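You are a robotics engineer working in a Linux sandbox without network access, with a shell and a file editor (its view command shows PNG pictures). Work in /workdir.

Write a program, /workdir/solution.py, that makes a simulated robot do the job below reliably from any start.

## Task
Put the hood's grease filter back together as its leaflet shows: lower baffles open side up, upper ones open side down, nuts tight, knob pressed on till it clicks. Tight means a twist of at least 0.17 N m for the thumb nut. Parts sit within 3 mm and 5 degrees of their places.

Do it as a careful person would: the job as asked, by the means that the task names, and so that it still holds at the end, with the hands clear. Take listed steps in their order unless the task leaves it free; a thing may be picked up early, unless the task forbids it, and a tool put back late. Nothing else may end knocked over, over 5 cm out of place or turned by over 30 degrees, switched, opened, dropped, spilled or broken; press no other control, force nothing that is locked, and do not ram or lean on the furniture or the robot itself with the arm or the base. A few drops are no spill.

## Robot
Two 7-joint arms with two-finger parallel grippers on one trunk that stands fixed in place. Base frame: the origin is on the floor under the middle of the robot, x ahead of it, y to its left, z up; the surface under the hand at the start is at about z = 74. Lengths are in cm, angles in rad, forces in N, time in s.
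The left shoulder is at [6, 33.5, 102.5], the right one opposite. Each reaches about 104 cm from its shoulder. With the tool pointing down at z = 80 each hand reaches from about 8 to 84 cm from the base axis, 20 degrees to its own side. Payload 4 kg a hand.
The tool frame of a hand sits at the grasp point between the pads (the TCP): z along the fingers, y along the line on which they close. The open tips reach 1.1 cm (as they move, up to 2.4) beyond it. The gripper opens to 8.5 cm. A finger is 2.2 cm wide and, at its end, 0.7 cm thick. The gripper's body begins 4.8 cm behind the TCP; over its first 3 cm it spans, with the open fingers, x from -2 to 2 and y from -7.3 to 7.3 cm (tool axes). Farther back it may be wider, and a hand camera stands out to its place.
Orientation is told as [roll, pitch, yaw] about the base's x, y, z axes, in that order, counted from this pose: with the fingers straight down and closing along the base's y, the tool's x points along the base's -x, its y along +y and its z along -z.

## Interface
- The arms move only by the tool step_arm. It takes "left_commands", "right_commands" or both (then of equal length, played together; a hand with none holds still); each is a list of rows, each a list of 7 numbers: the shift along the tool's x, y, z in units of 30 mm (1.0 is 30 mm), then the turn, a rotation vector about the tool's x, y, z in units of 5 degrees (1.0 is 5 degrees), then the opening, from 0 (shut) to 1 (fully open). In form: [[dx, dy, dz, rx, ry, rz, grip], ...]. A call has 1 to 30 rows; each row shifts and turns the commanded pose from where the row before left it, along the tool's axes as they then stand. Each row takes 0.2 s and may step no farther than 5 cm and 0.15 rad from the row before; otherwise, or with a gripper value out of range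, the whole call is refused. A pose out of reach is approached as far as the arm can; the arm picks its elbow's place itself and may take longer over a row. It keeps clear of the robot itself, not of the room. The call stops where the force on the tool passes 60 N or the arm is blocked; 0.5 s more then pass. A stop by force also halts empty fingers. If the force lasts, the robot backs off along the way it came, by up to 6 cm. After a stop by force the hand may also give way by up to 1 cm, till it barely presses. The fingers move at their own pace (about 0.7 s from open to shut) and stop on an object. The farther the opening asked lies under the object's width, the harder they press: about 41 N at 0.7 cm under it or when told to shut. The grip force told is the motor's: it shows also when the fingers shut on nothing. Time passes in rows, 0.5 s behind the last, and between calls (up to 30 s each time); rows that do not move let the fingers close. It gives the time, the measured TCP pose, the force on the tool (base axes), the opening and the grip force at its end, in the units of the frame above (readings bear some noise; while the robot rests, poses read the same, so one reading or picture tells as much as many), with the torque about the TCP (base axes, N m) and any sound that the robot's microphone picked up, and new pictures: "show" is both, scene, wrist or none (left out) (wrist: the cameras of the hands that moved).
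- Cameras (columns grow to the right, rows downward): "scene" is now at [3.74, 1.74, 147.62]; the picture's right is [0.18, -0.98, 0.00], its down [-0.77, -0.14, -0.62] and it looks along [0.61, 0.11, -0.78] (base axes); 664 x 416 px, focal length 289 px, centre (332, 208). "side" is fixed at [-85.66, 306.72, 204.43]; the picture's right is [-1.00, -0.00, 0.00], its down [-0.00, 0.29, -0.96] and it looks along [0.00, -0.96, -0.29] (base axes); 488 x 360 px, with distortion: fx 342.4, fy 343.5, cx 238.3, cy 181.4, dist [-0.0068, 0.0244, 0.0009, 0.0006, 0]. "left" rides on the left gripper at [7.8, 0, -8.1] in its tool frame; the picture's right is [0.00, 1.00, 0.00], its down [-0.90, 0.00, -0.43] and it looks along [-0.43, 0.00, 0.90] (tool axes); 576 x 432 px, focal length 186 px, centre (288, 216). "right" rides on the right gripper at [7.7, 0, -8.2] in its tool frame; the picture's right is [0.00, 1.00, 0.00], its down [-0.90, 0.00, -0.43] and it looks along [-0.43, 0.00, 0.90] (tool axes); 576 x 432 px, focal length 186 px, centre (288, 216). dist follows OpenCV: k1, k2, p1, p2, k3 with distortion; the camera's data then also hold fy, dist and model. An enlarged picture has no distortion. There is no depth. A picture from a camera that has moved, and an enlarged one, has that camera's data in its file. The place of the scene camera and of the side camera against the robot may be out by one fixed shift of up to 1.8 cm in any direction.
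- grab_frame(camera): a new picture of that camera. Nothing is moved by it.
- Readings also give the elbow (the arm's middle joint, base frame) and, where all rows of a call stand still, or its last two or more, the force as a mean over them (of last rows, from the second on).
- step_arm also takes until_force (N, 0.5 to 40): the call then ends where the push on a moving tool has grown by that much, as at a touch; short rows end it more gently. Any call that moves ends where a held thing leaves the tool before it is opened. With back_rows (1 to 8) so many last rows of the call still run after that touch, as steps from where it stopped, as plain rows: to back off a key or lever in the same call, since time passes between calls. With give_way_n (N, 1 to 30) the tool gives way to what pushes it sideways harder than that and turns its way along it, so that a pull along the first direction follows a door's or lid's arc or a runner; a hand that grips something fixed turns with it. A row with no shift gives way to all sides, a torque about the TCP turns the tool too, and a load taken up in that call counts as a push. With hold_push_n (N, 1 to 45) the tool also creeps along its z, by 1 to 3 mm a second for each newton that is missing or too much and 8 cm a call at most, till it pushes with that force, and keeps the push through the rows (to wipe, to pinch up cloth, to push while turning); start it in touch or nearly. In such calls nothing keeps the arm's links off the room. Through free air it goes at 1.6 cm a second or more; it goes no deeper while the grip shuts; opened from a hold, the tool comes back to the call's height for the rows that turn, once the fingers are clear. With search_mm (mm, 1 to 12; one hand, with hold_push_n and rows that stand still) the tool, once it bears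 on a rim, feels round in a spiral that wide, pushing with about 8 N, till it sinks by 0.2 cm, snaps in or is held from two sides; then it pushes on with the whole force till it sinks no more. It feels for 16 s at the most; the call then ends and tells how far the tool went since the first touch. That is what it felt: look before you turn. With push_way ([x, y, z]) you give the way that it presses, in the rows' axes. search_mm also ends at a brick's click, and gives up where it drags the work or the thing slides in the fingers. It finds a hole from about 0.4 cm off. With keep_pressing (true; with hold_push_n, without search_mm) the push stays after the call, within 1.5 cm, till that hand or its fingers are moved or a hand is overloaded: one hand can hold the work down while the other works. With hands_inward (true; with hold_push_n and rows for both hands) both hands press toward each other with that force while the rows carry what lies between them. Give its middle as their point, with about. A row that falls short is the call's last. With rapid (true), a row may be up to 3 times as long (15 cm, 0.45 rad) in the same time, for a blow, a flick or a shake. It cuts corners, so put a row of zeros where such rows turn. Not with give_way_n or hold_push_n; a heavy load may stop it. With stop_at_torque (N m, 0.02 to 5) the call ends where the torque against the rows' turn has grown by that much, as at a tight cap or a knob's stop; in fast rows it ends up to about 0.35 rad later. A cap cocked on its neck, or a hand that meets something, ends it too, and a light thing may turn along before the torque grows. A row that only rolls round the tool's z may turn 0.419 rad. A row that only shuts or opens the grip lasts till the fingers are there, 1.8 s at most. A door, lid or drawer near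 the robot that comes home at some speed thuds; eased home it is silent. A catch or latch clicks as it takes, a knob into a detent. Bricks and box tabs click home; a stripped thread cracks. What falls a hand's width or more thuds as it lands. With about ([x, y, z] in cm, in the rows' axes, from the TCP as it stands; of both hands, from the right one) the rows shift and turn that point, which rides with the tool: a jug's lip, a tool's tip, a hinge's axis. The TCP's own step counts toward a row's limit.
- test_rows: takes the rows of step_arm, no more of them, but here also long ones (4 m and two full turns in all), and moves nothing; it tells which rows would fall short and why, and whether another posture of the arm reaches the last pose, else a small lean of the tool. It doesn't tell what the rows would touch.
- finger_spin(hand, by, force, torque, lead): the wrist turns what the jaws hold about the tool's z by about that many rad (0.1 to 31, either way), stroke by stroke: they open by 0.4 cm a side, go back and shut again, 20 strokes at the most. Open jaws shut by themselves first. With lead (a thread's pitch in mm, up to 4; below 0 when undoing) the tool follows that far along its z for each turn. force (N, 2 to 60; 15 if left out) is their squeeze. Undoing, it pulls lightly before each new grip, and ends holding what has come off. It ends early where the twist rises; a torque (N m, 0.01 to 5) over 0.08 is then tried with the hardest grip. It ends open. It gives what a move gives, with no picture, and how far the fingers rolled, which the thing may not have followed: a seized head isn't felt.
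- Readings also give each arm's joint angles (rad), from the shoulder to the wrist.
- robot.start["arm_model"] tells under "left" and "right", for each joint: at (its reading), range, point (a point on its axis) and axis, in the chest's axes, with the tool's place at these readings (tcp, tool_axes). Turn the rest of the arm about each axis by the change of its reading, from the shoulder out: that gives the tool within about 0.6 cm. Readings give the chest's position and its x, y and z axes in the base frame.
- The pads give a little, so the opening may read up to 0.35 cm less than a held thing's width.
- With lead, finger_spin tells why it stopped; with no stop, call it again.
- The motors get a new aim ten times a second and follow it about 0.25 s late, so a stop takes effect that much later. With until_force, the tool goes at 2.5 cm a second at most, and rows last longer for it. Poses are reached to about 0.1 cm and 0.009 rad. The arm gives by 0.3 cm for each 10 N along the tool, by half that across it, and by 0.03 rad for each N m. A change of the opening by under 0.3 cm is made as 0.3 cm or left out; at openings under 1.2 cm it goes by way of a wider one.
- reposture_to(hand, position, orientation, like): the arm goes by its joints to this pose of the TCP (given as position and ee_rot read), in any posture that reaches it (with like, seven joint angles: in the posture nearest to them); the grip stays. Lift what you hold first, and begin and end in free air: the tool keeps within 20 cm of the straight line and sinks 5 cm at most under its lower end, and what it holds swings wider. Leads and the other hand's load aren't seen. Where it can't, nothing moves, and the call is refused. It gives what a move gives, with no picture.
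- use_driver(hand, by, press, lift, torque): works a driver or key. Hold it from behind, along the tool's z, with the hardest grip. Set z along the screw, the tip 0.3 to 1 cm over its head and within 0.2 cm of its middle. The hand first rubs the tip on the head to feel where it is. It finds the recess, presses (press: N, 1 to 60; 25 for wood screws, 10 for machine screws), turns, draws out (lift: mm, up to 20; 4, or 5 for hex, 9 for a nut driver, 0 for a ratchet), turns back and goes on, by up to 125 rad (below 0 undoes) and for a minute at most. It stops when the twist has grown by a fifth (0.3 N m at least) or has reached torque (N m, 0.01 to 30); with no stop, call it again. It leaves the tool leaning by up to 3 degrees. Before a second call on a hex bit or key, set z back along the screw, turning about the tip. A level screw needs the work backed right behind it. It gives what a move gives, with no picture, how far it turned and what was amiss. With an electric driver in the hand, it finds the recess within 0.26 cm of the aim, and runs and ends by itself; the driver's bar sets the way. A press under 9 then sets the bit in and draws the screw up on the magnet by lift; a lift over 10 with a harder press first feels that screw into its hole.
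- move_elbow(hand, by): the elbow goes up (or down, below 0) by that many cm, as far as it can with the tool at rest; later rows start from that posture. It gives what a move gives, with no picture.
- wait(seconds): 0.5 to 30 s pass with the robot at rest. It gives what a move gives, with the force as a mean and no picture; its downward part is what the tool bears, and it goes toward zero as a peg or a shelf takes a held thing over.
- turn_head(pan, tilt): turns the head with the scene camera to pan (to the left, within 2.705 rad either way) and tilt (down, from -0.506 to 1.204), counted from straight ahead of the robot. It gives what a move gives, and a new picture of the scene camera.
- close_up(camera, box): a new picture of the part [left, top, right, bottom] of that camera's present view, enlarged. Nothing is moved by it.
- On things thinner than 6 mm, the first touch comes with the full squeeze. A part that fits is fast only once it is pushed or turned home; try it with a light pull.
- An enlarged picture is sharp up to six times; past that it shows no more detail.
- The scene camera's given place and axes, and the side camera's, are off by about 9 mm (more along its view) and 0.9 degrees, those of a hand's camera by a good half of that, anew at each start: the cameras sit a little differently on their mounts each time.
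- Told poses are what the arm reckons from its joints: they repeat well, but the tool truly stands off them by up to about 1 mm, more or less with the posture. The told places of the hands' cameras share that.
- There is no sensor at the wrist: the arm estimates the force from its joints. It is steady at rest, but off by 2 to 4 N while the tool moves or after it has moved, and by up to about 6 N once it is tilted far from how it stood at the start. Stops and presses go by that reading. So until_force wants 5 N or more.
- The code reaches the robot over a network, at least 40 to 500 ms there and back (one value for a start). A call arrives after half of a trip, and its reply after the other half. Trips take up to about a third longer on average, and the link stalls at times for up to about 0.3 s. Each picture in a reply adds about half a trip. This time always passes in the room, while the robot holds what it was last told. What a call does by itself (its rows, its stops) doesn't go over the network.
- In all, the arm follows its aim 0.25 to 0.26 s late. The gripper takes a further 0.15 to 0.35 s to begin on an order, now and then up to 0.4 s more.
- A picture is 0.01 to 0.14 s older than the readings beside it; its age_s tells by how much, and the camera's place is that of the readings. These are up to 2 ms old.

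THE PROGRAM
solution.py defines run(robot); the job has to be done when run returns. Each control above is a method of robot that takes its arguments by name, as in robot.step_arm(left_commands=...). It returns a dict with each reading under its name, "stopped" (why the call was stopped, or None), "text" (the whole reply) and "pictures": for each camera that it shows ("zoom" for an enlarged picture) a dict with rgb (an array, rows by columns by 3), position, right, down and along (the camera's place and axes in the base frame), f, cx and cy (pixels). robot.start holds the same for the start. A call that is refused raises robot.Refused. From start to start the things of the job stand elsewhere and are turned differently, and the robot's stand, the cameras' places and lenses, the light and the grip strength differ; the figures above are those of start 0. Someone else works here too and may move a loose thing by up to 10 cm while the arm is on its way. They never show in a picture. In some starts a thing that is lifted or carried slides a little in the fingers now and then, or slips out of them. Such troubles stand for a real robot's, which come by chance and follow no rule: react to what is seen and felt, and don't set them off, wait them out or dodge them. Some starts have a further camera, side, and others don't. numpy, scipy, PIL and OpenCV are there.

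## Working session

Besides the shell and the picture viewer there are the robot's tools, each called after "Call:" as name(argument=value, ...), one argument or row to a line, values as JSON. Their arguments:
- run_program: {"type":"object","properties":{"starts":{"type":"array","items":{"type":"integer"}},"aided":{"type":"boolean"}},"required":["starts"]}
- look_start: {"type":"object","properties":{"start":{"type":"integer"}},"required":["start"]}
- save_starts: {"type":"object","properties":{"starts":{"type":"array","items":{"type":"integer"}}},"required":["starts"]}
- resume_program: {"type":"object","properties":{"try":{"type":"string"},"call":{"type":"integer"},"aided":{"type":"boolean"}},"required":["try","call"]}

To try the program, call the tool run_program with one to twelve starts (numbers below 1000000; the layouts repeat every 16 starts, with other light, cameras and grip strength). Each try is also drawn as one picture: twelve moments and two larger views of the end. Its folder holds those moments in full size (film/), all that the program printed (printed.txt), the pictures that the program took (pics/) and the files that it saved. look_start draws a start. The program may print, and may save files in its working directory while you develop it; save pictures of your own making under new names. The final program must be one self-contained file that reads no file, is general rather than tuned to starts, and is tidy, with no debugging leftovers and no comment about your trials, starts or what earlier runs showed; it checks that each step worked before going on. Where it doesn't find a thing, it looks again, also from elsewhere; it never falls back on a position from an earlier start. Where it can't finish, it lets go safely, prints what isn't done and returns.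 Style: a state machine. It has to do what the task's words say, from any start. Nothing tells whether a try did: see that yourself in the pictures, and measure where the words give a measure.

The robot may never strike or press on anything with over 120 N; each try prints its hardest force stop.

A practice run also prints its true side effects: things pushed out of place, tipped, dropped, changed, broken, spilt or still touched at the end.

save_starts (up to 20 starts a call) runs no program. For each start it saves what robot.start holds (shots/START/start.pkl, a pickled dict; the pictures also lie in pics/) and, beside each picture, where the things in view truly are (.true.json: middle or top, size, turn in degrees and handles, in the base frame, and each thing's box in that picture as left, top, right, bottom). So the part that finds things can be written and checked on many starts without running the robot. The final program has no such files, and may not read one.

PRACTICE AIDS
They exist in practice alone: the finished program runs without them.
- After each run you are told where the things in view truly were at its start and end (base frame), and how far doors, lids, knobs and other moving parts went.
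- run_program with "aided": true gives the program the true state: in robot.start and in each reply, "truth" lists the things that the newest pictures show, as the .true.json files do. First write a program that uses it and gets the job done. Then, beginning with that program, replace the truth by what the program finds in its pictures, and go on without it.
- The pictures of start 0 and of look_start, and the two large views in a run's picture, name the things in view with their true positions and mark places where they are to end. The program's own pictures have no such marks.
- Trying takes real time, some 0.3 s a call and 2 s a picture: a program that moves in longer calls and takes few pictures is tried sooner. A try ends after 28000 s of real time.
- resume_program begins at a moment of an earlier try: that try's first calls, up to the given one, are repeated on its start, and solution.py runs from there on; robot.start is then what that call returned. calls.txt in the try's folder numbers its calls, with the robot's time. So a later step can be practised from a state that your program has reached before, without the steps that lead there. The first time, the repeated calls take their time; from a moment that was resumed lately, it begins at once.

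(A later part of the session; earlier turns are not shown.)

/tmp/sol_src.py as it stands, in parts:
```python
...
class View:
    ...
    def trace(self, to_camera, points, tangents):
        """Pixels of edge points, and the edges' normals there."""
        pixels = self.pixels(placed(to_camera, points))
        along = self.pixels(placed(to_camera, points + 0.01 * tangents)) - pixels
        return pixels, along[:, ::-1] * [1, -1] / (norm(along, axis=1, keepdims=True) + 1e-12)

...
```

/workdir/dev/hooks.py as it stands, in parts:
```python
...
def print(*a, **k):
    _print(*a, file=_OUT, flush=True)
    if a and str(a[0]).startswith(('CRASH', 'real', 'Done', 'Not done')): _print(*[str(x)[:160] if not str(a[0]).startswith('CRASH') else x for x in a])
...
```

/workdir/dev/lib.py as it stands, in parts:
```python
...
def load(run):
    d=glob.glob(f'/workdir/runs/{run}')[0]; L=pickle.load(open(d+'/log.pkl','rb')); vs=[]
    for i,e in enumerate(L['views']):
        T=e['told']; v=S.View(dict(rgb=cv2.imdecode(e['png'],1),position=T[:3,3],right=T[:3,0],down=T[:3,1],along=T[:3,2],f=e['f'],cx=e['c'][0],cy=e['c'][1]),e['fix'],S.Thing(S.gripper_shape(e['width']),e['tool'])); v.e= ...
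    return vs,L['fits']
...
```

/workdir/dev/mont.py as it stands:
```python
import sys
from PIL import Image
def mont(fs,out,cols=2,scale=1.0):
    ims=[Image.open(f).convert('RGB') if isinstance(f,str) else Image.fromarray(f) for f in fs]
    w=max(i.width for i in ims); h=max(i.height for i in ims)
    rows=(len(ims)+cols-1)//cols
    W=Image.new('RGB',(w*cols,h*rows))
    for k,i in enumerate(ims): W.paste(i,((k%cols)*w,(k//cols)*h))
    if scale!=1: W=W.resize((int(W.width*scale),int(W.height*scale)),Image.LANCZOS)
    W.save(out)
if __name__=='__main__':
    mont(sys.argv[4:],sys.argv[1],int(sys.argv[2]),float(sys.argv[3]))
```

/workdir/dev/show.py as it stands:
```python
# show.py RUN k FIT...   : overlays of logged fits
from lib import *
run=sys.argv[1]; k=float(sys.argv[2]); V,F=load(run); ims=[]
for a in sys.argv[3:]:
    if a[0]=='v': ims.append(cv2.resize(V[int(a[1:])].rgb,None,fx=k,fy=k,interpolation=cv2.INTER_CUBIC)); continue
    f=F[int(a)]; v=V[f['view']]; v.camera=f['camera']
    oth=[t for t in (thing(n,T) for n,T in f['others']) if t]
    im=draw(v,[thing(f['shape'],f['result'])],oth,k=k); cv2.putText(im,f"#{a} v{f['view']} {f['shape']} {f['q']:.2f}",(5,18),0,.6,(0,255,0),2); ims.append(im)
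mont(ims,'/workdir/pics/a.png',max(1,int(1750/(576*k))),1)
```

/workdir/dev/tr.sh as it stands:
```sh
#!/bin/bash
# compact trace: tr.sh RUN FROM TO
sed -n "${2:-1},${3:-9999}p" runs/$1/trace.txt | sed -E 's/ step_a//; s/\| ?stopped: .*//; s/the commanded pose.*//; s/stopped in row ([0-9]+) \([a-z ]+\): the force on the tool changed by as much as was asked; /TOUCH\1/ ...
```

```bash
cd /workdir; python3 - <<'E'
import pickle,numpy as np,glob
f=glob.glob('shots/*/start.pkl')[0]
s=pickle.load(open(f,'rb'))
for h in('left','right'):
    m=s['arm_model'][h]
    print(h, {k:v for k,v in m.items() if k!='joints'})
    for j in m['joints']: print(j)
E
grep -h "fell short\|blocked" runs/015_start8/trace.txt | wc -l;  sed -n 1112,1140p runs/015_start8/trace.txt | cut -c1-330
```

```text
left {'at': [-0.1028, 0.50999, -0.69935, 1.36188, 0.32533, 1.38562, 2.54783], 'range': [[-3.05433, 3.05433], [-2.19911, 2.19911], [-3.05433, 3.05433], [0.03491, 2.53073], [-3.05433, 3.05433], [-2.04204, 2.04204], [-3.05433, 3.05433]], 'point': [[6.0, 33.0, -12.84], [5.95, 33.53, 0.0], [16.1, 35.22, 18.36], [26.0, 35.75, 36.92], [42.69, 23.79, 33.28], [51.32, 17.96, 31.32], [51.3, 17.95, 14.58]], 'axis': [[0.0, 0.0, -1.0], [-0.1026, 0.9947, 0.0], [0.4856, 0.0501, 0.8728], [0.4803, 0.8189, -0.3143], [0.8152, -0.549, -0.1845], [0.5586, 0.8295, -0.0001], [-0.0003, 0.0001, -1.0]], 'slides': [False, False, False, False, False, False, False], 'tcp': [51.3, 17.95, 0.37], 'tool_axes': [[-1.0, -0.001, 0.0003], [-0.001, 1.0, 0.0001], [-0.0003, 0.0001, -1.0]]}
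60
  [718] t=1456.1 l step_a n=2  p=[65.76, 29.29, 79.89] r=[0.0, 0.345, 1.561] F=[2.8, 0.6, 0.0] w=3.03 g=0.0 ey=26.89 j7=2.21 
  [719] t=1457.5 l step_a n=4 {'until_force': 9} p=[65.73, 28.68, 78.13] r=[0.002, 0.345, 1.561] F=[2.1, 2.1, 1.7] w=3.03 g=0.0 ey=26.61 j7=2.217 
  [720] t=1458.7 l step_a n=1  p=[65.74, 28.69, 78.17] r=[0.002, 0.345, 1.561] F=[2.0, 2.2, 2.0] w=1.8 g=34.5 ey=26.61 j7=2.217 
  [721] t=1460.3 l step_a n=5  p=[65.7, 28.73, 83.43] r=[0.002, 0.344, 1.56] F=[1.3, 1.9, -0.5] w=1.8 g=34.4 ey=26.59 j7=2.164 
  [722] t=1465.6 l step_a n=14  p=[69.62, -0.26, 83.24] r=[0.0, 0.346, 1.578] F=[2.3, 1.9, -0.1] w=0.0 g=26.4 ey=13.69 j7=1.553 
Trouble: INJECTED: the held thing left the tool
state recover
  [723] t=1466.6 l step_a n=2  p=[69.62, -0.26, 83.24] r=[0.0, 0.346, 1.578] F=[2.2, 1.8, 0.0] w=0.0 g=26.2 ey=13.69 j7=1.553 
state survey
  [724] t=1469.9 l step_a n=11  p=[58.81, -0.76, 94.34] r=[0.028, 0.209, 2.499] F=[1.7, 1.6, -0.3] w=8.53 g=0.0 ey=6.59 j7=0.606 
  [725] t=1472.6 l step_a n=10  p=[51.17, -1.13, 101.12] r=[0.002, 0.25, 3.138] F=[0.9, -0.2, -0.3] w=8.53 g=0.1 ey=3.5 j7=-0.131 
    fit#496 v232 ? q=0.74 at [60.884, -1.132, 75.212, -0.0, -0.001, 0.005] d=[0.014, -0.014, -0.0, 0.0, 0.0, 0.001]
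  [727] t=1477.2 l step_a n=15  p=[68.06, 30.09, 103.61] r=[0.002, 0.248, 3.14] F=[1.2, 1.5, -1.6] w=8.53 g=0.1 ey=17.79 j7=0.429 
  [729] t=1480.2 l step_a n=11  p=[47.53, 24.11, 103.71] r=[0.004, 0.047, 3.134] F=[1.3, 0.7, -0.1] w=8.53 g=0.0 ey=14.6 j7=0.344 
  [731] t=1482.4 l step_a n=7  p=[35.23, 37.12, 106.47] r=[0.005, 0.007, 3.133] F=[-0.1, 0.3, 0.8] w=8.53 g=0.0 ey=23.09 j7=0.511 
  [732] t=1486.0 r step_a n=15  p=[67.9, -26.04, 103.41] r=[-0.005, 0.248, 3.132] F=[-0.6, 1.3, -0.2] w=8.47 g=0.0 ey=-38.91 j7=-0.424 
  [734] t=1489.0 r step_a n=11  p=[47.39, -19.93, 103.53] r=[-0.002, 0.049, 3.138] F=[1.4, 0.2, 1.4] w=8.47 g=0.0 ey=-36.88 j7=-0.574 
    fit#497 v235 BAR q=0.88 at [70.893, -43.897, 75.19, 0.0, 0.0, -0.1] d=[-0.368, 0.053, -0.01, 0.0, 0.0, 0.04]
loose [('clamp b', [70.9, -43.9, 75.2]), ('thumb n', [47.5, 14.2, 74.0]), ('thumb n', [46.5, 4.0, 74.0]), ('thumb n', [45.0, -11.8, 74.0]), ('thumb n', [46.8, -1.8, 74.0]), ('knob', [45.5, -7.5, 74.0]), ('clamp b', [69.6, -1.1, 80.4])]
state choose
state pick_up
  [736] t=1499.9 r step_a n=19  p=[56.29, -9.39, 98.14] r=[0.038, 0.075, 2.243] F=[-1.7, 0.9, 1.1] w=5.0 g=0.1 ey=-34.8 j7=-2.012 right hand out of reach, approached as far as the arm can: row 10 (row 10: joint 1 at its end (1 is at the shoulder); short by 0.8 cm and 0.052 rad)
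Trouble: the right arm fell short of its aim
state recover
  [737] t=1500.9 r step_a n=2  p=[56.3, -9.4, 98.14] r=[0.038, 0.077, 2.244] F=[-1.5, 0.8, 1.0] w=5.0 g=0.1 ey=-34.78 j7=-2.009 
state survey
  [738] t=1503.3 r step_a n=14  p=[54.99, -7.42, 98.94] r=[-0.005, 0.098, 2.466] F=[0.7, 0.9, 1.0] w=8.47 g=0.1 ey=-34.79 j7=-1.88 right hand out of reach, approached as far as the arm can: row 4 (row 4: joint 1 at its end (1 is at the shoulder); short by 0.7 cm and 0.052 rad)
Trouble: the right arm fell short of its aim
state recoverTraceback (most recent call last):
  File "<stdin>", line 7, in <module>
KeyError: 'joints'
```

```bash
cd /workdir; ls runs/015_start6; head -c 900 runs/015_start6/calls.txt; echo; du -sh runs; df -h /workdir | tail -1; nproc; free -g | head -2
```

```text
calls.txt
film
film.png
log.pkl
pics
printed.txt
solution.py
trace.txt
1 1.2 s move_elbow
2 3.1 s move_elbow
3 6.4 s step_arm
4 9.8 s step_arm
5 13.8 s step_arm
6 17.6 s step_arm
7 17.6 s grab_frame
8 20.7 s step_arm
9 20.8 s close_up
10 25.2 s step_arm
11 25.2 s close_up
12 28.8 s step_arm
13 32.2 s step_arm
14 32.2 s close_up
15 36.5 s step_arm
16 36.5 s close_up
17 43.0 s step_arm
18 47.3 s step_arm
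19 47.4 s close_up
20 51.8 s step_arm
21 51.9 s close_up
22 55.5 s step_arm
23 59.0 s step_arm
24 59.0 s close_up
25 63.2 s step_arm
26 63.3 s close_up
27 68.4 s step_arm
28 68.4 s grab_frame
29 71.2 s step_arm
30 71.3 s grab_frame
31 73.3 s step_arm
32 76.5 s step_arm
33 76.5 s grab_frame
34 79.3 s step_arm
35 79.4 s grab_frame
36 96.4 s step_arm
37 96.5 s close_up
38 98.7 s step_arm
39 98.8 s close_up
40 102.3 s step_arm
41 102.4 s close_up
42 103.8 s step_arm
43 104.7 s step_arm
44 106.1 s step_arm
45 107.4 s step_arm
46 109.0 s step_arm
47 111.7 s step_ar
2.5G	runs
/dev/vda        252G  4.0G   78G   5% /
2
               total        used        free      shared  buff/cache   available
Mem:               3           0           3           0           0           3
```

View /workdir/runs/015_start8/film.png

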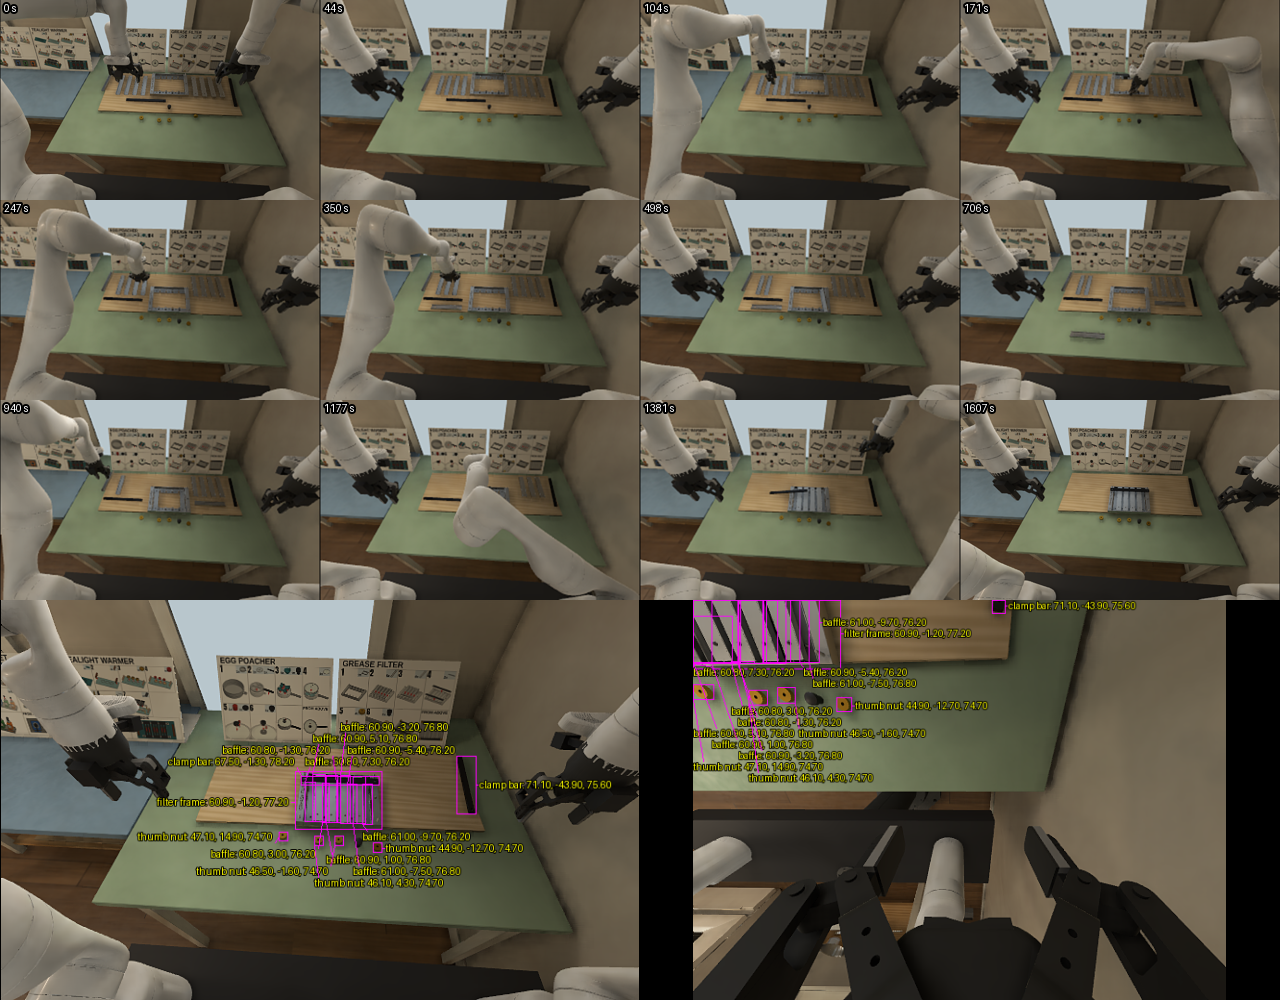

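```bash
cd /workdir; W=200 dev/tr.sh 015_start4 337 346 | cut -c1-150;  W=200 dev/tr.sh 015_start4 372 388; grep "^loose" runs/015_start4/trace.txt | tail -1 | cut -c1-600; python3 - <<'E'
import pickle
for s in (3,4):
    L=pickle.load(open(f'runs/015_start{s}/log.pkl','rb'))
    seen={}
    for v in L['views'][-12:]:
        for e in v['truth'] or []:
            if e['name']=='baffle': seen[tuple(round(x) for x in e['centre'][:2])]=(e['centre'],e['tilt'])
    print(s,list(seen.values()))
E
```

```text
grip lower baffle left 0 3.0 0.0 [58.2  2.3 75.7] 0.0
  [235] t=506.0 l n=7  p=[57.04,24.9,82.55] r=[0.003,0.204,3.133] F=[0.1,-0.3,0.2] w=4.29 
    fit#119 v73 LOWER q=0.88 at [58.453,24.861,75.33,-0.002,0.001,-0.011] d=[0.013,0.025,0.084,0,0.001,0.002]
  [237] t=508.1 l n=3  p=[57.61,24.84,80.01] r=[0.003,0.204,3.133] F=[0.9,-0.7,0.8] w=4.29 
  [238] t=509.6 l n=3 {'uf': 9} p=[58.01,24.87,78.23] r=[0.002,0.204,3.133] F=[0,0.8,0.1] w=4.29 
  [239] t=511.7 l n=1  p=[58.01,24.87,78.28] r=[0.003,0.204,3.133] F=[1.2,0,0.6] w=2.99 g=36.0 
  [240] t=513.5 l n=5  p=[57.98,24.93,83.38] r=[0.003,0.204,3.133] F=[0.6,0,-1.1] w=2.99 g=36.1 
  [241] t=517.1 l n=12  p=[57.86,15.87,83.34] r=[-0.002,0.202,3.133] F=[1.6,0.5,-0.3] w=0.0 g=29.0 
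Trouble: INJECTED: the held thing left the tool
state recover
    fit#137 v76 BAR q=0.93 at [39.563,28.934,73.974,0,0,1.567] d=[-0.331,0.426,-0.026,0,0,0.031]
loose [('upper b',[70,-28.3,75.2]),('lower b',[70.3,49.2,75.2]),('upper b',[70,-22.4,75.2]),('lower b',[70,40.8,75.2]),('upper b',[70,-16.6,75.2]),('upper b',[70,-10.8,75.2]),('upper b',[58.2,22.0,75.
state choose
state pick_up
  [254] t=552.0 r n=8  p=[34.98,-36.86,106.59] r=[-0.007,0,-3.14] F=[-0.7,1.5,0.4] w=8.53 
  [255] t=555.6 l n=12  p=[51.2,28.11,88.8] r=[0.004,0.152,3.136] F=[1.8,1.7,-1.0] w=5.04 
  [257] t=558.4 l n=8  p=[51.14,16.11,88.87] r=[0.004,0.152,3.136] F=[1.4,-0.4,-0.3] w=5.04 
    fit#138 v79 UPPER q=0.74 at [58.272,22.126,75.221,-0.001,0.001,-0.006] d=[0.088,0.143,0.021,-0.001,0.001,0.001]
    fit#139 v79 LOWER q=0.54 at [58.278,22.142,75.176,-0.002,0,-0.008] d=[0.094,0.159,-0.024,-0.002,0,-0.001]
grip upper baffle left 5.0 3.0 0.0 [58.3 25.1 75.2] 0.0
  [259] t=573.5 l n=9  p=[63.88,22.14,82.92] r=[0.003,0.048,3.136] F=[1.0,-0.4,-0.7] w=3.72 
    fit#140 v81 UPPER q=0.76 at [58.293,22.164,75.314,-0.001,0.002,-0.003] d=[0.02,0.038,0.094,0,0.001,0.004]
  [261] t=575.6 l n=3  p=[64.0,22.18,80.32] r=[0.004,0.045,3.136] F=[1.7,-0.2,0.8] w=3.72 
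  [262] t=576.8 l n=2  p=[64.13,22.08,80.41] r=[0.003,0.047,-3.138] F=[1.6,0.2,-0.9] w=3.72 
  [263] t=578.6 l n=3 {'uf': 9} p=[64.23,22.08,79.17] r=[0.005,0.046,-3.138] F=[1.2,1.0,1.7] w=3.72 TOUCH3
Trouble: the fingers met something on their way down
state recover
loose [('upper b', [59.5, 23.7, 75.2]), ('upper b', [70.0, -22.5, 75.3]), ('upper b', [70.0, -28.2, 75.2]), ('upper b', [70.0, -10.8, 75.2]), ('upper b', [70.0, -16.6, 75.2]), ('clamp b', [39.5, 29.0, 74.0]), ('clamp b', [42.7, -11.4, 74.0]), ('thumb n', [49.5, -11.5, 75.2]), ('thumb n', [44.2, 6.0, 74.0]), ('thumb n', [34.5, 19.8, 74.0]), ('thumb n', [45.0, 20.5, 74.0]), ('knob', [41.0, 11.8, 74.0])]
3 [([61.1, -5.6, 76.2], 0), ([59.9, 11.2, 76.2], 0), ([60.8, -1.4, 76.2], 0), ([60.3, 7.1, 76.2], 0), ([60.5, 2.8, 76.2], 0), ([60.7, 0.8, 76.8], 180), ([55.8, -30.4, 75.8], 0), ([60.2, 9.2, 76.8], 180), ([60.5, 5.1, 76.8], 180)]
4 [([58.3, -2.1, 76.2], 0), ([59.6, 23.7, 75.8], 180), ([58.3, 14.7, 76.2], 0), ([58.2, 2.1, 76.2], 0), ([58.3, 6.4, 76.2], 0), ([70.0, -11.0, 75.8], 180), ([70.0, -16.8, 75.8], 180), ([70.0, -22.6, 75.8], 180), ([70.0, -28.4, 75.8], 180)]
```

```bash
cd /workdir/dev; python3 show.py 015_start0 1.3 v41 v42 v188 v189; grep -n "fit#" ../runs/015_start0/trace.txt | sed -n 1,0p; W=170 ./tr.sh ../runs/015_start0 712 760 2>/dev/null; cd ..; W=170 dev/tr.sh 015_start0 712 757 | grep -v "^  \[.*n=[123]  p"
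```

```text
8:    fit#0 v0 ? q=0.39 at [69.411, 1.289, 75.2, 0.0, 0.0, -0.013] d=[1.411, 1.289, 0.0, 0.0, 0.0, -0.013]
grip lower baffle left 1.5 0.15 0.0 [60.5  9.9 75.7] 0.0
  [434] t=909.7 l n=7  p=[66.47,23.58,82.49] r=[0.003,0.199,3.131] F=[-3.5,-2.9,-1.1] w=1.48 
    fit#405 v144 LOWER q=0.97 at [67.925,24.993,75.19,-0.003,-0.002,-0.014] d=[0.038,0.013,-0.021,0,0,0]
  [437] t=912.6 l n=4 {'uf': 9} p=[67.42,23.54,78.11] r=[0.003,0.199,3.131] F=[-0.3,-2.2,-0.3] w=1.48 
  [439] t=915.4 l n=5  p=[67.39,23.54,83.49] r=[0.003,0.199,3.129] F=[-1.8,-1.8,-3.5] w=0.2 g=34.5 
  [440] t=917.7 l n=9  p=[59.96,8.39,83.47] r=[-0.002,0.199,3.137] F=[-1.1,-0.7,-1.2] w=0.2 g=34.6 
state insert
    fit#406 v145 LOWER q=0.95 at [60.462,9.78,80.516,0.002,0,-0.005] d=[0.022,-0.034,-0.035,0,-0.001,-0.001]
    fit#407 v146 FRAME q=0.73 at [60.319,1.688,75.224,0,0,-0.008] d=[-0.105,0.216,0.024,0,0,-0.004]
    fit#408 v147 LOWER q=0.83 at [60.516,10.08,77.894,-0.002,-0.022,-0.005] d=[0.093,0.004,0.262,0,-0.02,0.005]
    fit#409 v148 FRAME q=0.73 at [60.34,1.701,75.19,0.001,0,-0.007] d=[0.021,0.014,-0.01,0.001,0,0.001]
  [448] t=924.0 l n=9 {'uf': 7} p=[59.87,8.73,79.99] r=[0.004,0.173,3.135] F=[-1.4,0.1,3.3] w=0.2 g=33.8 TOUCH4
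height 1.63
    fit#410 v149 LOWER q=0.60 at [60.507,10.218,77.819,0.006,-0.005,-0.011] d=[0.075,0.031,0.139,0.001,-0.008,-0.004]
    fit#411 v149 LOWER q=0.96 at [60.443,10.15,77.7,0.002,-0.139,-0.008] d=[0.012,-0.038,0.02,-0.002,-0.142,-0.001]
    fit#412 v150 FRAME q=0.75 at [60.318,1.695,75.203,0.001,-0.001,-0.008] d=[-0.022,-0.006,0.003,0.001,-0.001,0]
  [455] t=930.5 l n=9 {'uf': 7} p=[60.19,8.78,80.15] r=[0,0.037,3.133] F=[-0.6,-1.0,0.2] w=0.2 g=34.5 TOUCH4
height 1.76
    fit#413 v151 LOWER q=0.70 at [60.454,10.192,77.859,-0.001,-0.009,-0.008] d=[0.036,0.061,0.225,0.001,-0.011,-0.002]
    fit#414 v151 LOWER q=0.92 at [60.483,10.115,77.758,-0.004,-0.113,-0.007] d=[0.066,-0.016,0.124,-0.002,-0.115,-0.002]
    fit#415 v152 FRAME q=0.76 at [60.31,1.691,75.233,-0.001,0.001,-0.008] d=[-0.008,-0.004,0.033,-0.001,0.001,0]
  [462] t=936.9 l n=9 {'uf': 7} p=[60.35,8.76,80.11] r=[0,-0.084,3.133] F=[0.3,-1.1,0.7] w=0.2 g=34.6 TOUCH4
height 1.82
    fit#416 v153 LOWER q=0.66 at [60.364,10.148,77.911,0,-0.013,-0.007] d=[-0.036,0.093,0.247,0.001,-0.015,-0.001]
    fit#417 v153 LOWER q=0.96 at [60.466,10.065,77.659,-0.005,-0.123,-0.005] d=[0.067,0.011,-0.005,-0.005,-0.124,0.001]
    fit#418 v154 FRAME q=0.75 at [60.33,1.682,75.22,-0.001,0.002,-0.008] d=[0.02,-0.009,0.02,-0.001,0.002,0]
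  [469] t=943.3 l n=9 {'uf': 7} p=[60.93,8.69,80.27] r=[-0.004,-0.204,3.128] F=[-0.7,-2.4,-0.1] w=0.2 g=34.6 TOUCH4
height 2.01
Trouble: the lower baffle does not go into its seat
```

View /workdir/pics/a.png

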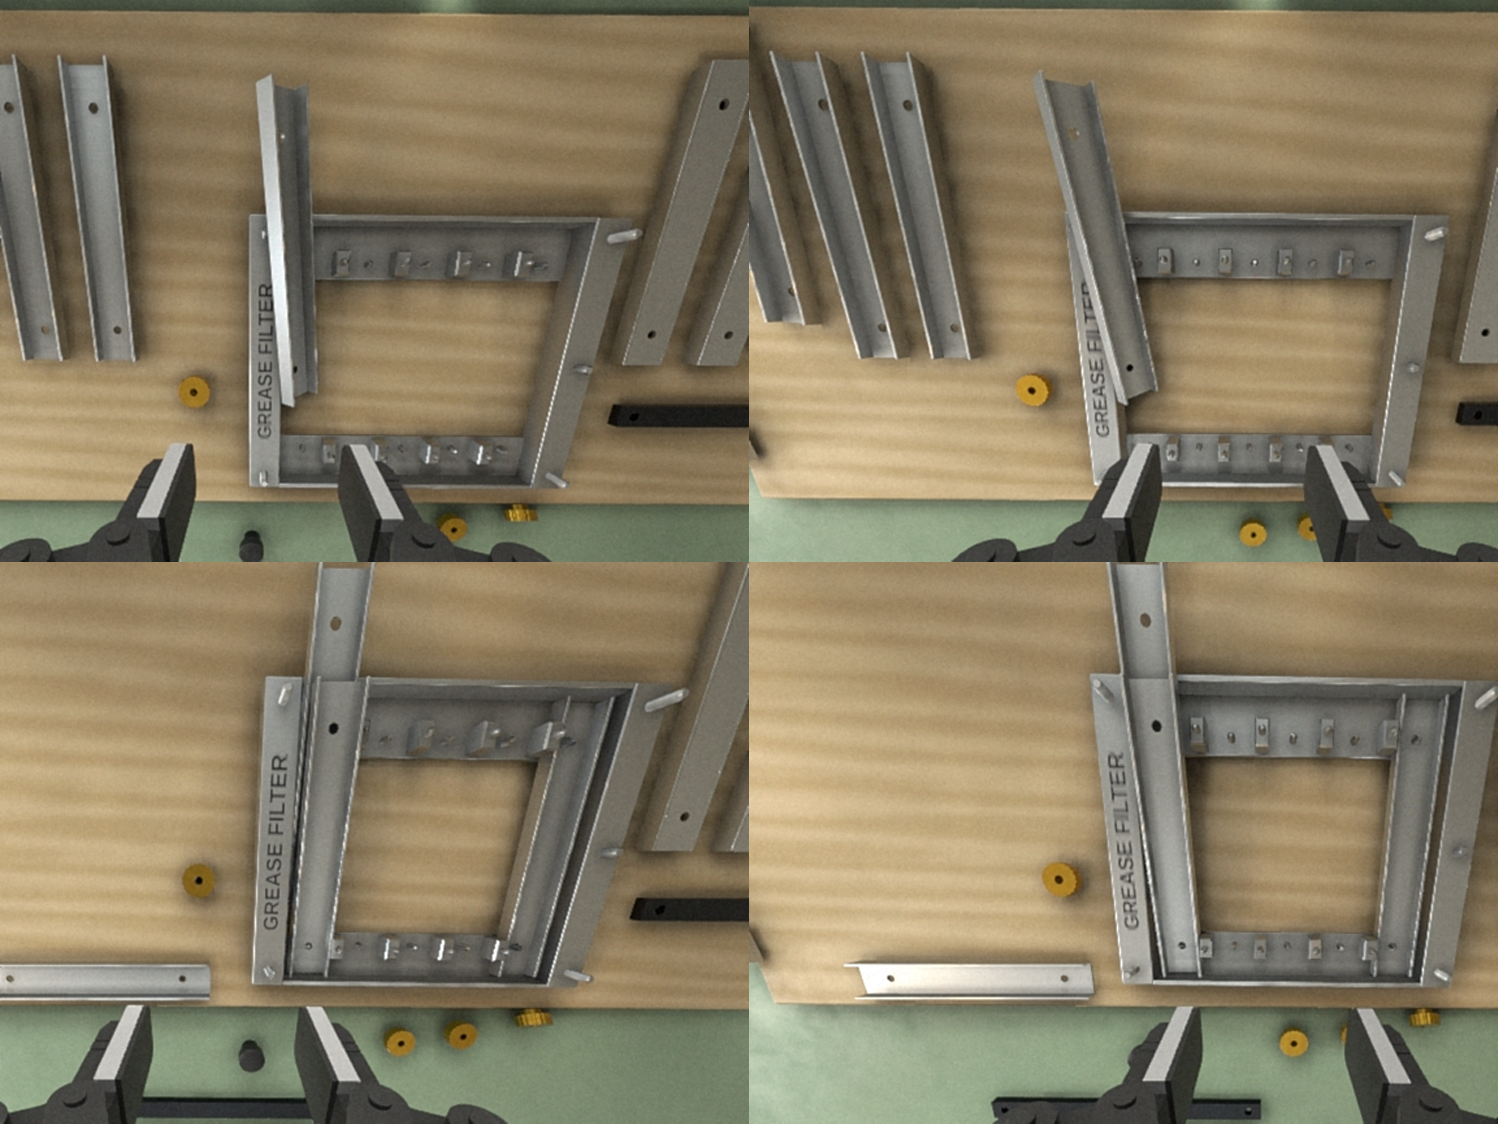

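```bash
cd /workdir; for d in runs/01[345]_start*; do awk -v d=$d '/^grip|^state (pick|insert|set|take|carry|lift)/{if($1=="grip")g=$2" "$3; else s=$2} /Trouble.*held thing left/&&!/INJ/{print d, g, s, $4,$5,$6}' $d/trace.txt; done; grep -c "held thing left" runs/014*/trace.txt; python3 -c "
import cv2; print(cv2.__version__, hasattr(cv2,'createLineSegmentDetector'))"
```

```text
runs/014_start1 thumb nut pick_up row 5 (right
runs/014_start12 thumb nut pick_up row 5 (right
runs/014_start12 lower baffle insert row 7 (left
runs/014_start9 lower baffle pick_up row 8 (left
runs/015_start2 lower baffle pick_up row 5 (left
runs/015_start2 upper baffle pick_up row 13 (left
runs/015_start3 lower baffle pick_up row 5 (left
runs/015_start3 upper baffle pick_up row 5 (right
runs/015_start4 lower baffle pick_up row 9 (left
runs/015_start4 lower baffle insert row 3 (left
runs/014_start1/trace.txt:2
runs/014_start12/trace.txt:4
runs/014_start14/trace.txt:0
runs/014_start26/trace.txt:0
runs/014_start5/trace.txt:0
runs/014_start9/trace.txt:2
4.12.0 True
```

```bash
cd /workdir/dev; cat > falls.py <<'E'
# falls.py RUN... : the first stereo pair after each drop, with the truth
from lib import *
import re
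def drops(run):
    d=glob.glob(f'/workdir/runs/{run}')[0]
    lines=open(d+'/trace.txt').read().split('\n'); out=[]
    for i,l in enumerate(lines):
        if l.startswith('Trouble') and 'held thing left' in l:
            g=[x for x in lines[:i] if x.startswith('grip')][-1]
            c=[x for x in lines[:i] if x.startswith('  [')][-1]
            out.append((int(re.match(r'  \[(\d+)\]',c).group(1)),' '.join(g.split()[1:3]),'INJ' in l, c.split('p=')[1].split(' r=')[0]))
    return out
if __name__=='__main__':
  for run in sys.argv[1:]:
    L=pickle.load(open(glob.glob(f'/workdir/runs/{run}')[0]+'/log.pkl','rb')); V=L['views']
    for call,name,inj,p in drops(run):
        before={}
        for v in V:
            if v['call']<=call:
                last=v
        after=[v for v in V if v['call']>call][:5]
        odd={}
        for v in after:
            for e in v['truth'] or []:
                if e['name'] in name and 3<e['tilt']<177: odd[tuple(e['centre'])]=e['tilt']
        print(run[4:],call,name,'inj' if inj else 'REAL',p,odd)
E
python3 falls.py 015_start0 015_start2 015_start3 015_start4 015_start6 015_start7 015_start8 015_start11 | cut -c1-170
```

```text
start0 119 lower baffle inj [65.6, 9.63, 83.46] {(67.0, 11.3, 78.4): 45, (60.8, 46.6, 75.5): 17}
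start0 228 lower baffle inj [61.95, 1.25, 83.42] {(66.4, 10.0, 77.4): 10, (63.6, 4.8, 77.5): 19, (60.8, 46.6, 75.5): 17}
start0 274 lower baffle inj [58.66, 0.68, 83.5] {(66.3, 10.0, 77.4): 10, (57.7, 3.3, 77.2): 10, (60.8, 46.6, 75.5): 17}
start0 320 lower baffle inj [59.75, -5.35, 83.34] {(66.3, 10.0, 77.4): 10, (60.8, 46.6, 75.5): 17}
start0 394 lower baffle inj [59.8, 8.63, 80.65] {(66.3, 10.1, 77.4): 10, (60.2, 10.0, 77.7): 9, (60.8, 46.6, 75.5): 17}
start0 561 lower baffle inj [59.96, 8.6, 83.44] {(65.6, 10.5, 77.3): 9, (60.2, 10.1, 77.7): 9, (60.7, 47.2, 75.4): 15}
start2 133 lower baffle REAL [69.61, 28.29, 82.9] {}
start2 228 lower baffle inj [63.17, 19.13, 83.49] {}
start2 326 upper baffle inj [60.0, -0.24, 83.4] {(62.6, -2.8, 78.2): 144}
start2 354 upper baffle REAL [46.31, -1.85, 83.79] {(47.6, -3.6, 77.7): 150}
start2 397 upper baffle inj [56.96, 3.86, 83.52] {}
start2 561 thumb nut inj [55.76, -10.42, 83.33] {}
start2 635 thumb nut inj [49.86, -5.2, 83.31] {}
start2 692 thumb nut inj [49.68, 18.02, 83.17] {}
start2 760 knob right inj [48.53, 3.9, 84.03] {}
start3 132 lower baffle inj [59.79, 8.55, 83.42] {}
start3 222 lower baffle REAL [69.53, 35.84, 82.95] {}
start3 246 lower baffle inj [59.9, 6.4, 83.32] {(60.5, 10.0, 77.1): 14}
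start3 360 upper baffle REAL [69.47, -15.85, 83.06] {}
start3 389 upper baffle inj [65.62, -10.4, 83.51] {}
start4 148 lower baffle REAL [60.98, 18.27, 83.44] {}
start4 200 lower baffle REAL [57.84, 2.32, 80.79] {}
start4 241 lower baffle inj [57.86, 15.87, 83.34] {}
start4 377 lower baffle inj [58.64, 8.9, 83.61] {}
start6 118 lower baffle inj [66.09, 17.89, 83.5] {}
start6 170 lower baffle inj [59.71, -2.61, 80.57] {}
start6 200 lower baffle inj [60.48, 3.93, 83.53] {(61.7, 9.2, 77.9): 21}
start6 373 upper baffle inj [59.89, -4.65, 80.29] {}
start6 431 upper baffle inj [59.93, -4.66, 80.49] {}
start7 124 lower baffle inj [61.5, 3.54, 80.53] {}
start7 157 lower baffle inj [61.5, -7.71, 80.51] {}
start7 225 lower baffle inj [61.55, -3.46, 83.5] {}
start7 272 lower baffle inj [61.76, -3.55, 80.36] {}
start7 326 upper baffle inj [61.51, 2.83, 83.41] {}
start7 427 upper baffle inj [61.78, -5.6, 80.2] {}
start7 464 upper baffle inj [61.96, -9.77, 80.22] {}
start7 498 clamp bar inj [65.13, -20.54, 83.43] {}
start7 551 clamp bar inj [53.43, -1.72, 83.38] {}
start8 113 lower baffle inj [65.46, 2.69, 83.57] {(68.4, 7.2, 77.6): 11, (76.5, 43.6, 75.6): 26}
start8 167 lower baffle inj [60.21, -8.34, 80.46] {(76.5, 43.6, 75.6): 26}
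start8 210 lower baffle inj [60.6, -8.26, 83.48] {(60.9, -10.2, 77.5): 40, (76.5, 43.6, 75.6): 26}
start8 256 lower baffle inj [57.68, 8.69, 83.51] {(76.5, 43.6, 75.6): 26}
start8 322 lower baffle inj [60.05, -8.17, 83.3] {(61.2, -8.3, 78.3): 45, (76.5, 43.6, 75.6): 26}
start8 394 lower baffle inj [60.46, 5.93, 83.39] {(76.5, 43.6, 75.6): 26}
start8 434 lower baffle inj [60.52, -5.43, 80.41] {(76.5, 43.6, 75.6): 26}
start8 624 upper baffle inj [65.33, -15.4, 83.38] {}
start8 673 clamp bar inj [66.74, 8.99, 83.41] {(65.5, 12.7, 77.7): 9}
start8 722 clamp bar inj [69.62, -0.26, 83.24] {(67.5, -1.3, 78.2): 159}
start11 222 upper baffle inj [60.04, 3.63, 80.44] {}
start11 280 upper baffle inj [64.4, -17.97, 83.41] {}
start11 311 upper baffle inj [60.03, -4.64, 79.67] {}
start11 340 upper baffle inj [60.14, -4.73, 83.37] {(61.3, -7.2, 77.2): 175}
```

```bash
cd /workdir; sed -n 1106,1122p runs/015_start0/trace.txt | cut -c1-300; echo; W=190 dev/tr.sh 015_start2 1177 1212 | grep -v "^loose"
```

```text
grip thumb nut right 1.32 2.46 0.97 [ 42.6 -10.4  74. ] 0.0
  [696] t=1375.0 r step_a n=7  p=[43.46, -10.39, 81.18] r=[-0.002, 0.445, 3.129] F=[0.9, 0.3, 2.1] w=3.75 g=0.2 ey=-34.4 j7=-2.194 
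    fit#569 v220 NUT q=0.96 at [47.109, -10.342, 74.796, -0.004, -0.968, -0.007] d=[0.026, 0.017, 0.057, -0.001, 0.001, 0.0]
  [698] t=1376.5 r step_a n=3  p=[44.63, -10.4, 78.73] r=[0.0, 0.445, 3.129] F=[-0.9, -0.4, 2.5] w=3.75 g=0.1 ey=-34.59 j7=-2.204 
  [699] t=1377.5 r step_a n=2  p=[44.64, -10.31, 78.86] r=[0.0, 0.445, 3.138] F=[-0.4, -0.4, 2.3] w=3.75 g=0.0 ey=-34.7 j7=-2.194 
  [700] t=1378.8 r step_a n=3 {'until_force': 9} p=[45.44, -10.32, 77.22] r=[0.0, 0.445, 3.138] F=[-0.3, -1.3, 1.8] w=3.75 g=0.1 ey=-34.6 j7=-2.196 
  [701] t=1380.1 r step_a n=1  p=[45.43, -10.33, 77.23] r=[0.0, 0.445, 3.138] F=[-0.1, -1.5, 2.0] w=2.4 g=40.7 ey=-34.6 j7=-2.197 
  [702] t=1381.7 r step_a n=5  p=[45.41, -10.28, 82.93] r=[0.0, 0.445, 3.138] F=[0.3, -1.8, 0.3] w=2.4 g=40.4 ey=-36.49 j7=-2.075 
  [703] t=1383.6 r step_a n=11  p=[44.72, -10.11, 83.18] r=[0.265, 0.237, -2.696] F=[0.3, -1.0, 2.0] w=2.4 g=40.6 ey=-34.9 j7=-1.504 right hand out of reach, approached as far as the arm can: row 6 (row 6: joint 1 at its end (1 is at the shoulder); short by 0.2 cm and 0.087 rad)
  [704] t=1384.5 r step_a n=10  p=[44.74, -10.14, 83.24] r=[0.279, 0.157, -2.59] F=[0.3, -0.1, 0.1] w=2.4 g=40.7 ey=-34.98 j7=-1.34 right hand out of reach, approached as far as the arm can: row 2 (row 2: joint 1 at its end (1 is at the shoulder); short by 0.3 cm and 0.052 rad)
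Trouble: the right arm fell short of its aim
state recover
  [705] t=1385.5 r step_a n=2  p=[44.73, -10.14, 83.22] r=[0.279, 0.157, -2.59] F=[0.2, -0.2, 0.2] w=2.4 g=41.3 ey=-34.98 j7=-1.342 
  [706] t=1386.5 r step_a n=2  p=[44.72, -10.16, 85.2] r=[0.278, 0.15, -2.592] F=[0.4, -0.7, 0.2] w=2.4 g=41.1 ey=-35.3 j7=-1.309 
  [707] t=1388.8 r step_a n=9  p=[45.4, -10.3, 82.82] r=[0.004, 0.438, 3.136] F=[-0.2, -0.1, 2.5] w=2.4 g=41.5 ey=-38.09 j7=-2.051 
  [708] t=1394.2 r step_a n=24 {'until_force': 7} p=[45.28, -10.33, 77.22] r=[0.005, 0.44, 3.138] F=[0.8, -1.2, 7.6] w=2.4 g=40.4 ey=-36.91 j7=-2.131 
  [709] t=1395.6 r step_a n=1  p=[45.25, -10.32, 77.22] r=[0.003, 0.438, 3.138] F=[1.6, -0.4, 2.3] w=2.92 g=0.0 ey=-36.91 j7=-2.129 

fallen#9 v295 KNOB from [46.5 21.  76.4] -> KNOB q=0.68 mid [46.1 22.  75.3] tilt 84 | truth None cpu 10
grip knob right 1.32 2.3 1.58 [42.7 20.3 74. ] 0.0
  [906] t=1865.9 l n=10  p=[35.07,37.08,106.48] r=[0,0.002,3.135] F=[1.1,-1.0,-1.1] w=5.05 
  [907] t=1870.5 r n=12  p=[38.19,-2.48,93.24] r=[0.033,0.615,3.103] F=[-2.6,-1.4,0.4] w=3.63 
  [908] t=1874.2 r n=12  p=[40.81,22.56,78.37] r=[0.011,1.054,3.061] F=[-3.3,0.6,0.7] w=3.63 
    fit#662 v297 KNOB q=0.64 at [48.805,21.697,75.143,-0.071,-1.564,-0.072] d=[-0.069,-0.078,-0.077,0.003,0.011,0]
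  [910] t=1875.7 r n=3  p=[43.28,22.23,77.01] r=[0.008,1.046,3.063] F=[-3.9,-0.5,-1.7] w=3.63 
  [911] t=1876.7 r n=2  p=[43.5,22.16,77.14] r=[-0.007,1.044,3.042] F=[-2.4,-0.2,0.2] w=3.63 
  [912] t=1878.0 r n=4 {'uf': 9} p=[45.05,22.08,76.24] r=[-0.006,1.044,3.042] F=[-2.9,1.4,1.7] w=3.63 
  [913] t=1879.4 r n=1  p=[45.04,22.09,76.24] r=[0,1.035,3.045] F=[-2.0,-1.2,-0.2] w=2.24 g=27.0 
  [914] t=1881.1 r n=5  p=[45.02,22.07,81.57] r=[-0.005,1.04,3.042] F=[-4.1,-0.2,-0.3] w=2.24 g=26.7 
  [915] t=1885.0 r n=17  p=[43.14,21.16,83.01] r=[0.761,-0.079,-1.547] F=[-1.7,2.2,0.8] w=2.24 g=27.2 
  [916] t=1889.0 r n=17  p=[41.59,20.35,84.25] r=[0.003,-0.518,-0.001] F=[0.2,1.6,1.2] w=2.24 g=27.0 
state set_down
    fit#663 v298 KNOB q=0.40 at [42.651,20.352,80.609,-0.006,0.004,-3.141] d=[-0.057,0.008,0.1,0,0.002,0]
    fit#664 v298 KNOB q=0.44 at [42.646,20.362,80.648,0.024,0.005,-3.141] d=[-0.052,-0.002,0.139,0,0.021,0]
  [918] t=1895.7 r n=28 {'uf': 7} p=[41.65,20.28,77.44] r=[0.002,-0.518,0.001] F=[-0.2,0.1,1.7] w=2.24 g=26.8 
  [919] t=1896.9 r n=1  p=[41.62,20.31,77.42] r=[-0.004,-0.522,0.001] F=[-1.1,-1.7,-1.5] w=2.77 
  [920] t=1897.8 r n=2  p=[40.11,20.3,80.02] r=[-0.004,-0.52,0.001] F=[-0.8,1.5,0.2] w=2.77 
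state choose
state pick_up
  [921] t=1901.8 r n=17  p=[37.62,-7.32,95.8] r=[0.272,-0.012,-1.526] F=[-1.7,2.5,0.9] w=2.77 
  [922] t=1905.6 r n=16  p=[34.87,-36.95,106.39] r=[-0.003,0.003,3.135] F=[0.1,1.8,0] w=2.77 
  [923] t=1908.3 l n=11  p=[35.91,26.3,83.53] r=[-0.002,0.147,3.139] F=[1.3,-0.5,-0.7] w=5.05 
  [925] t=1910.6 l n=8  p=[35.94,14.34,83.61] r=[0.002,0.148,3.14] F=[1.6,0.1,-1.1] w=5.05 
    fit#665 v299 KNOB q=0.37 at [42.985,20.482,73.972,0,0,-3.14] d=[-0.332,-0.193,-0.028,0,0,0]
    fit#666 v299 KNOB q=0.88 at [42.945,20.878,76.603,0.003,3.142,0] d=[-0.291,0.59,-0.193,0,0,0]
state rake
  [927] t=1928.4 l n=8  p=[42.93,20.81,80.55] r=[0.002,-0.002,3.138] F=[0.4,0.5,-0.7] w=0.0 g=21.5 
  [928] t=1930.9 l n=13 {'uf': 6} p=[42.98,20.85,78.97] r=[0.002,-0.002,3.138] F=[0.7,0.3,-0.8] w=0.0 g=16.6 TOUCH10
  [929] t=1933.7 l n=11 {'hold_push_n': 4} p=[45.1,22.82,78.98] r=[0.004,-0.002,3.139] F=[-2.4,-0.2,4.3] w=0.0 g=16.6 
  [930] t=1935.0 l n=4  p=[45.14,22.95,83.28] r=[0.002,0,3.138] F=[0.7,1.0,-1.1] w=0.0 g=22.0 
state survey
  [931] t=1938.3 l n=11  p=[48.81,6.59,101.03] r=[0.002,0.25,3.14] F=[0.6,0,-1.3] w=8.48 
    fit#667 v301 ? q=0.86 at [58.565,6.565,75.132,-0.001,-0.001,0.008] d=[0.006,-0.022,0,0,0,-0.002]
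  [933] t=1942.4 l n=13  p=[65.64,32.05,103.41] r=[0,0.248,3.14] F=[0.8,1.3,-0.9] w=8.48 
```

```bash
cd /workdir/dev; python3 show.py 015_start2 0.9 v250 v251 v295 v300 v301 v310; cd ..; W=170 dev/tr.sh 015_start3 578 616 | grep -v "^loose"; grep -h " test " runs/*/trace.txt runs/*/printed.txt 2>/dev/null | head -5 | cut -c1-400
```

```text
  [402] t=770.7 l n=6  p=[34.9,37.02,106.18] r=[0.009,0.007,3.135] F=[0.2,-0.4,-1.3] w=8.53 
  [403] t=776.1 r n=17  p=[60.46,-6.58,88.93] r=[0,0.155,3.126] F=[1.9,1.0,-0.3] w=5.04 
  [405] t=778.6 r n=8  p=[60.31,-18.65,88.92] r=[0,0.155,3.126] F=[0.5,1.0,-1.2] w=5.04 
    fit#239 v133 UPPER q=0.56 at [67.472,-12.911,75.268,-0.001,0,-0.014] d=[0.183,0,0.068,-0.001,0,-0.001]
    fit#240 v133 LOWER q=0.87 at [67.289,-12.907,75.29,-0.003,0.001,-0.015] d=[0.001,0.001,0.09,-0.003,0.001,-0.002]
state rake
  [407] t=811.8 r n=8  p=[67.36,-12.8,80.3] r=[-0.004,0,3.126] F=[-0.9,-0.8,-1.6] w=0.0 g=18.5 
  [408] t=815.1 r n=13 {'uf': 6} p=[67.42,-12.74,78.08] r=[-0.004,0,3.126] F=[1.6,2.4,-0.4] w=0.0 g=18.8 TOUCH13
  [409] t=817.9 r n=11 {'hold_push_n': 4} p=[69.57,-10.91,77.71] r=[-0.002,0,3.126] F=[-2.1,-1.0,2.6] w=0.0 g=12.9 
  [410] t=819.3 r n=4  p=[69.47,-10.59,82.05] r=[-0.004,0,3.126] F=[1.0,-0.1,0.8] w=0.0 g=18.6 
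state survey
  [411] t=820.3 r n=1  p=[69.43,-10.63,84.34] r=[-0.004,0,3.126] F=[0.7,2.1,-1.6] w=0.0 g=19.1 
  [412] t=824.4 r n=12  p=[50.34,1.66,100.98] r=[0,0.251,3.14] F=[1.3,1.5,-0.2] w=8.53 
    fit#241 v135 ? q=0.82 at [60.405,2.879,75.229,-0.002,0,0.07] d=[0.187,1.341,0,0,0,0.07]
  [414] t=828.3 r n=13  p=[66.71,-23.95,103.53] r=[0.001,0.251,-3.14] F=[0.8,0.6,0.3] w=8.53 
  [416] t=831.4 r n=11  p=[46.22,-17.9,103.59] r=[0.002,0.05,3.14] F=[-0.1,0.4,-0.5] w=8.53 
  [418] t=834.0 r n=8  p=[34.9,-36.96,106.41] r=[0.003,0.003,-3.138] F=[-1.8,0.8,-0.2] w=8.53 
  [419] t=837.4 l n=14  p=[66.61,31.79,103.52] r=[0.003,0.251,3.133] F=[-0.4,-0.7,-0.8] w=8.53 
  [421] t=840.5 l n=11  p=[46.08,25.91,103.51] r=[0.005,0.056,3.135] F=[-0.9,-0.2,0.1] w=8.53 
    fit#242 v136 UPPER q=0.90 at [69.812,-27.493,75.222,0,0,-0.001] d=[-0.188,0.007,0.022,0,0,-0.001]
    fit#243 v136 LOWER q=0.77 at [69.563,-27.542,75.223,0,0,0.006] d=[-0.437,-0.042,0.023,0,0,0.006]
    fit#244 v136 UPPER q=0.97 at [69.687,-16.657,75.214,0,0,0.049] d=[-0.323,-0.135,0.014,0,0,-0.021]
    fit#245 v136 LOWER q=0.74 at [69.92,-16.55,75.195,0.001,0,0.054] d=[-0.084,-0.044,-0.005,0.001,0,-0.016]
    fit#246 v136 UPPER q=0.91 at [69.843,-33.327,75.187,0,0,0.001] d=[-0.157,-0.077,-0.013,0,0,0.001]
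    fit#247 v136 LOWER q=0.70 at [69.608,-33.39,75.219,-0.001,0,0.014] d=[-0.392,-0.14,0.019,-0.001,0,0.014]
    fit#248 v136 UPPER q=0.65 at [68.953,-10.902,75.184,-0.001,0,0.067] d=[-0.307,-0.131,-0.016,-0.001,0,-0.003]
    fit#249 v136 LOWER q=0.81 at [69.093,-10.906,75.207,0,0,0.069] d=[-0.168,-0.145,0.007,0,0,-0.001]
    fit#250 v139 BAR q=0.93 at [42.672,29.995,73.957,0,0.001,1.571] d=[0.233,0.336,-0.043,0,0.001,0.035]
    fit#251 v137 BAR q=0.89 at [42.578,-22.28,73.976,0,0,-1.569] d=[-0.234,-0.414,-0.024,0,0,-0.033]
state choose
state pick_up
  [423] t=851.4 l n=6  p=[34.88,36.91,106.21] r=[0.005,0.01,3.135] F=[0.2,-0.9,-1.5] w=8.53 
  [424] t=856.2 r n=18  p=[61.69,-4.39,88.84] r=[0.004,0.148,-3.072] F=[1.0,2.1,-0.2] w=5.04 
  [426] t=858.9 r n=9  p=[62.64,-18.36,88.96] r=[0.004,0.148,-3.072] F=[0,0.6,-0.1] w=5.04 
    fit#252 v140 UPPER q=0.53 at [69.359,-10.818,75.069,0.001,-0.006,0.065] d=[0.272,0.069,-0.131,0.001,-0.006,-0.004]
    fit#253 v140 LOWER q=0.85 at [69.112,-10.893,75.263,-0.003,-0.001,0.067] d=[0.02,0.011,0.063,-0.003,0,-0.002]
grip lower baffle right 1.5 0.15 0.0 [ 55.6 -30.4  75.2] 0.0
  [428] t=864.3 r n=7  p=[67.83,-12.48,82.51] r=[0.007,0.199,-3.075] F=[1.5,0,-0.2] w=1.45 
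  [45] test every row is in reach
  [46] test every row is in reach
  [47] test every row is in reach
  [48] test right hand would fall short: row 8, 9, 10, 11, 12, 13 (row 8: joint 4 at its end (1 is at the shoulder); short by 3.4 cm and 0.0 rad; no clear posture reaches the last pose from here)
  [45] test every row is in reach
```

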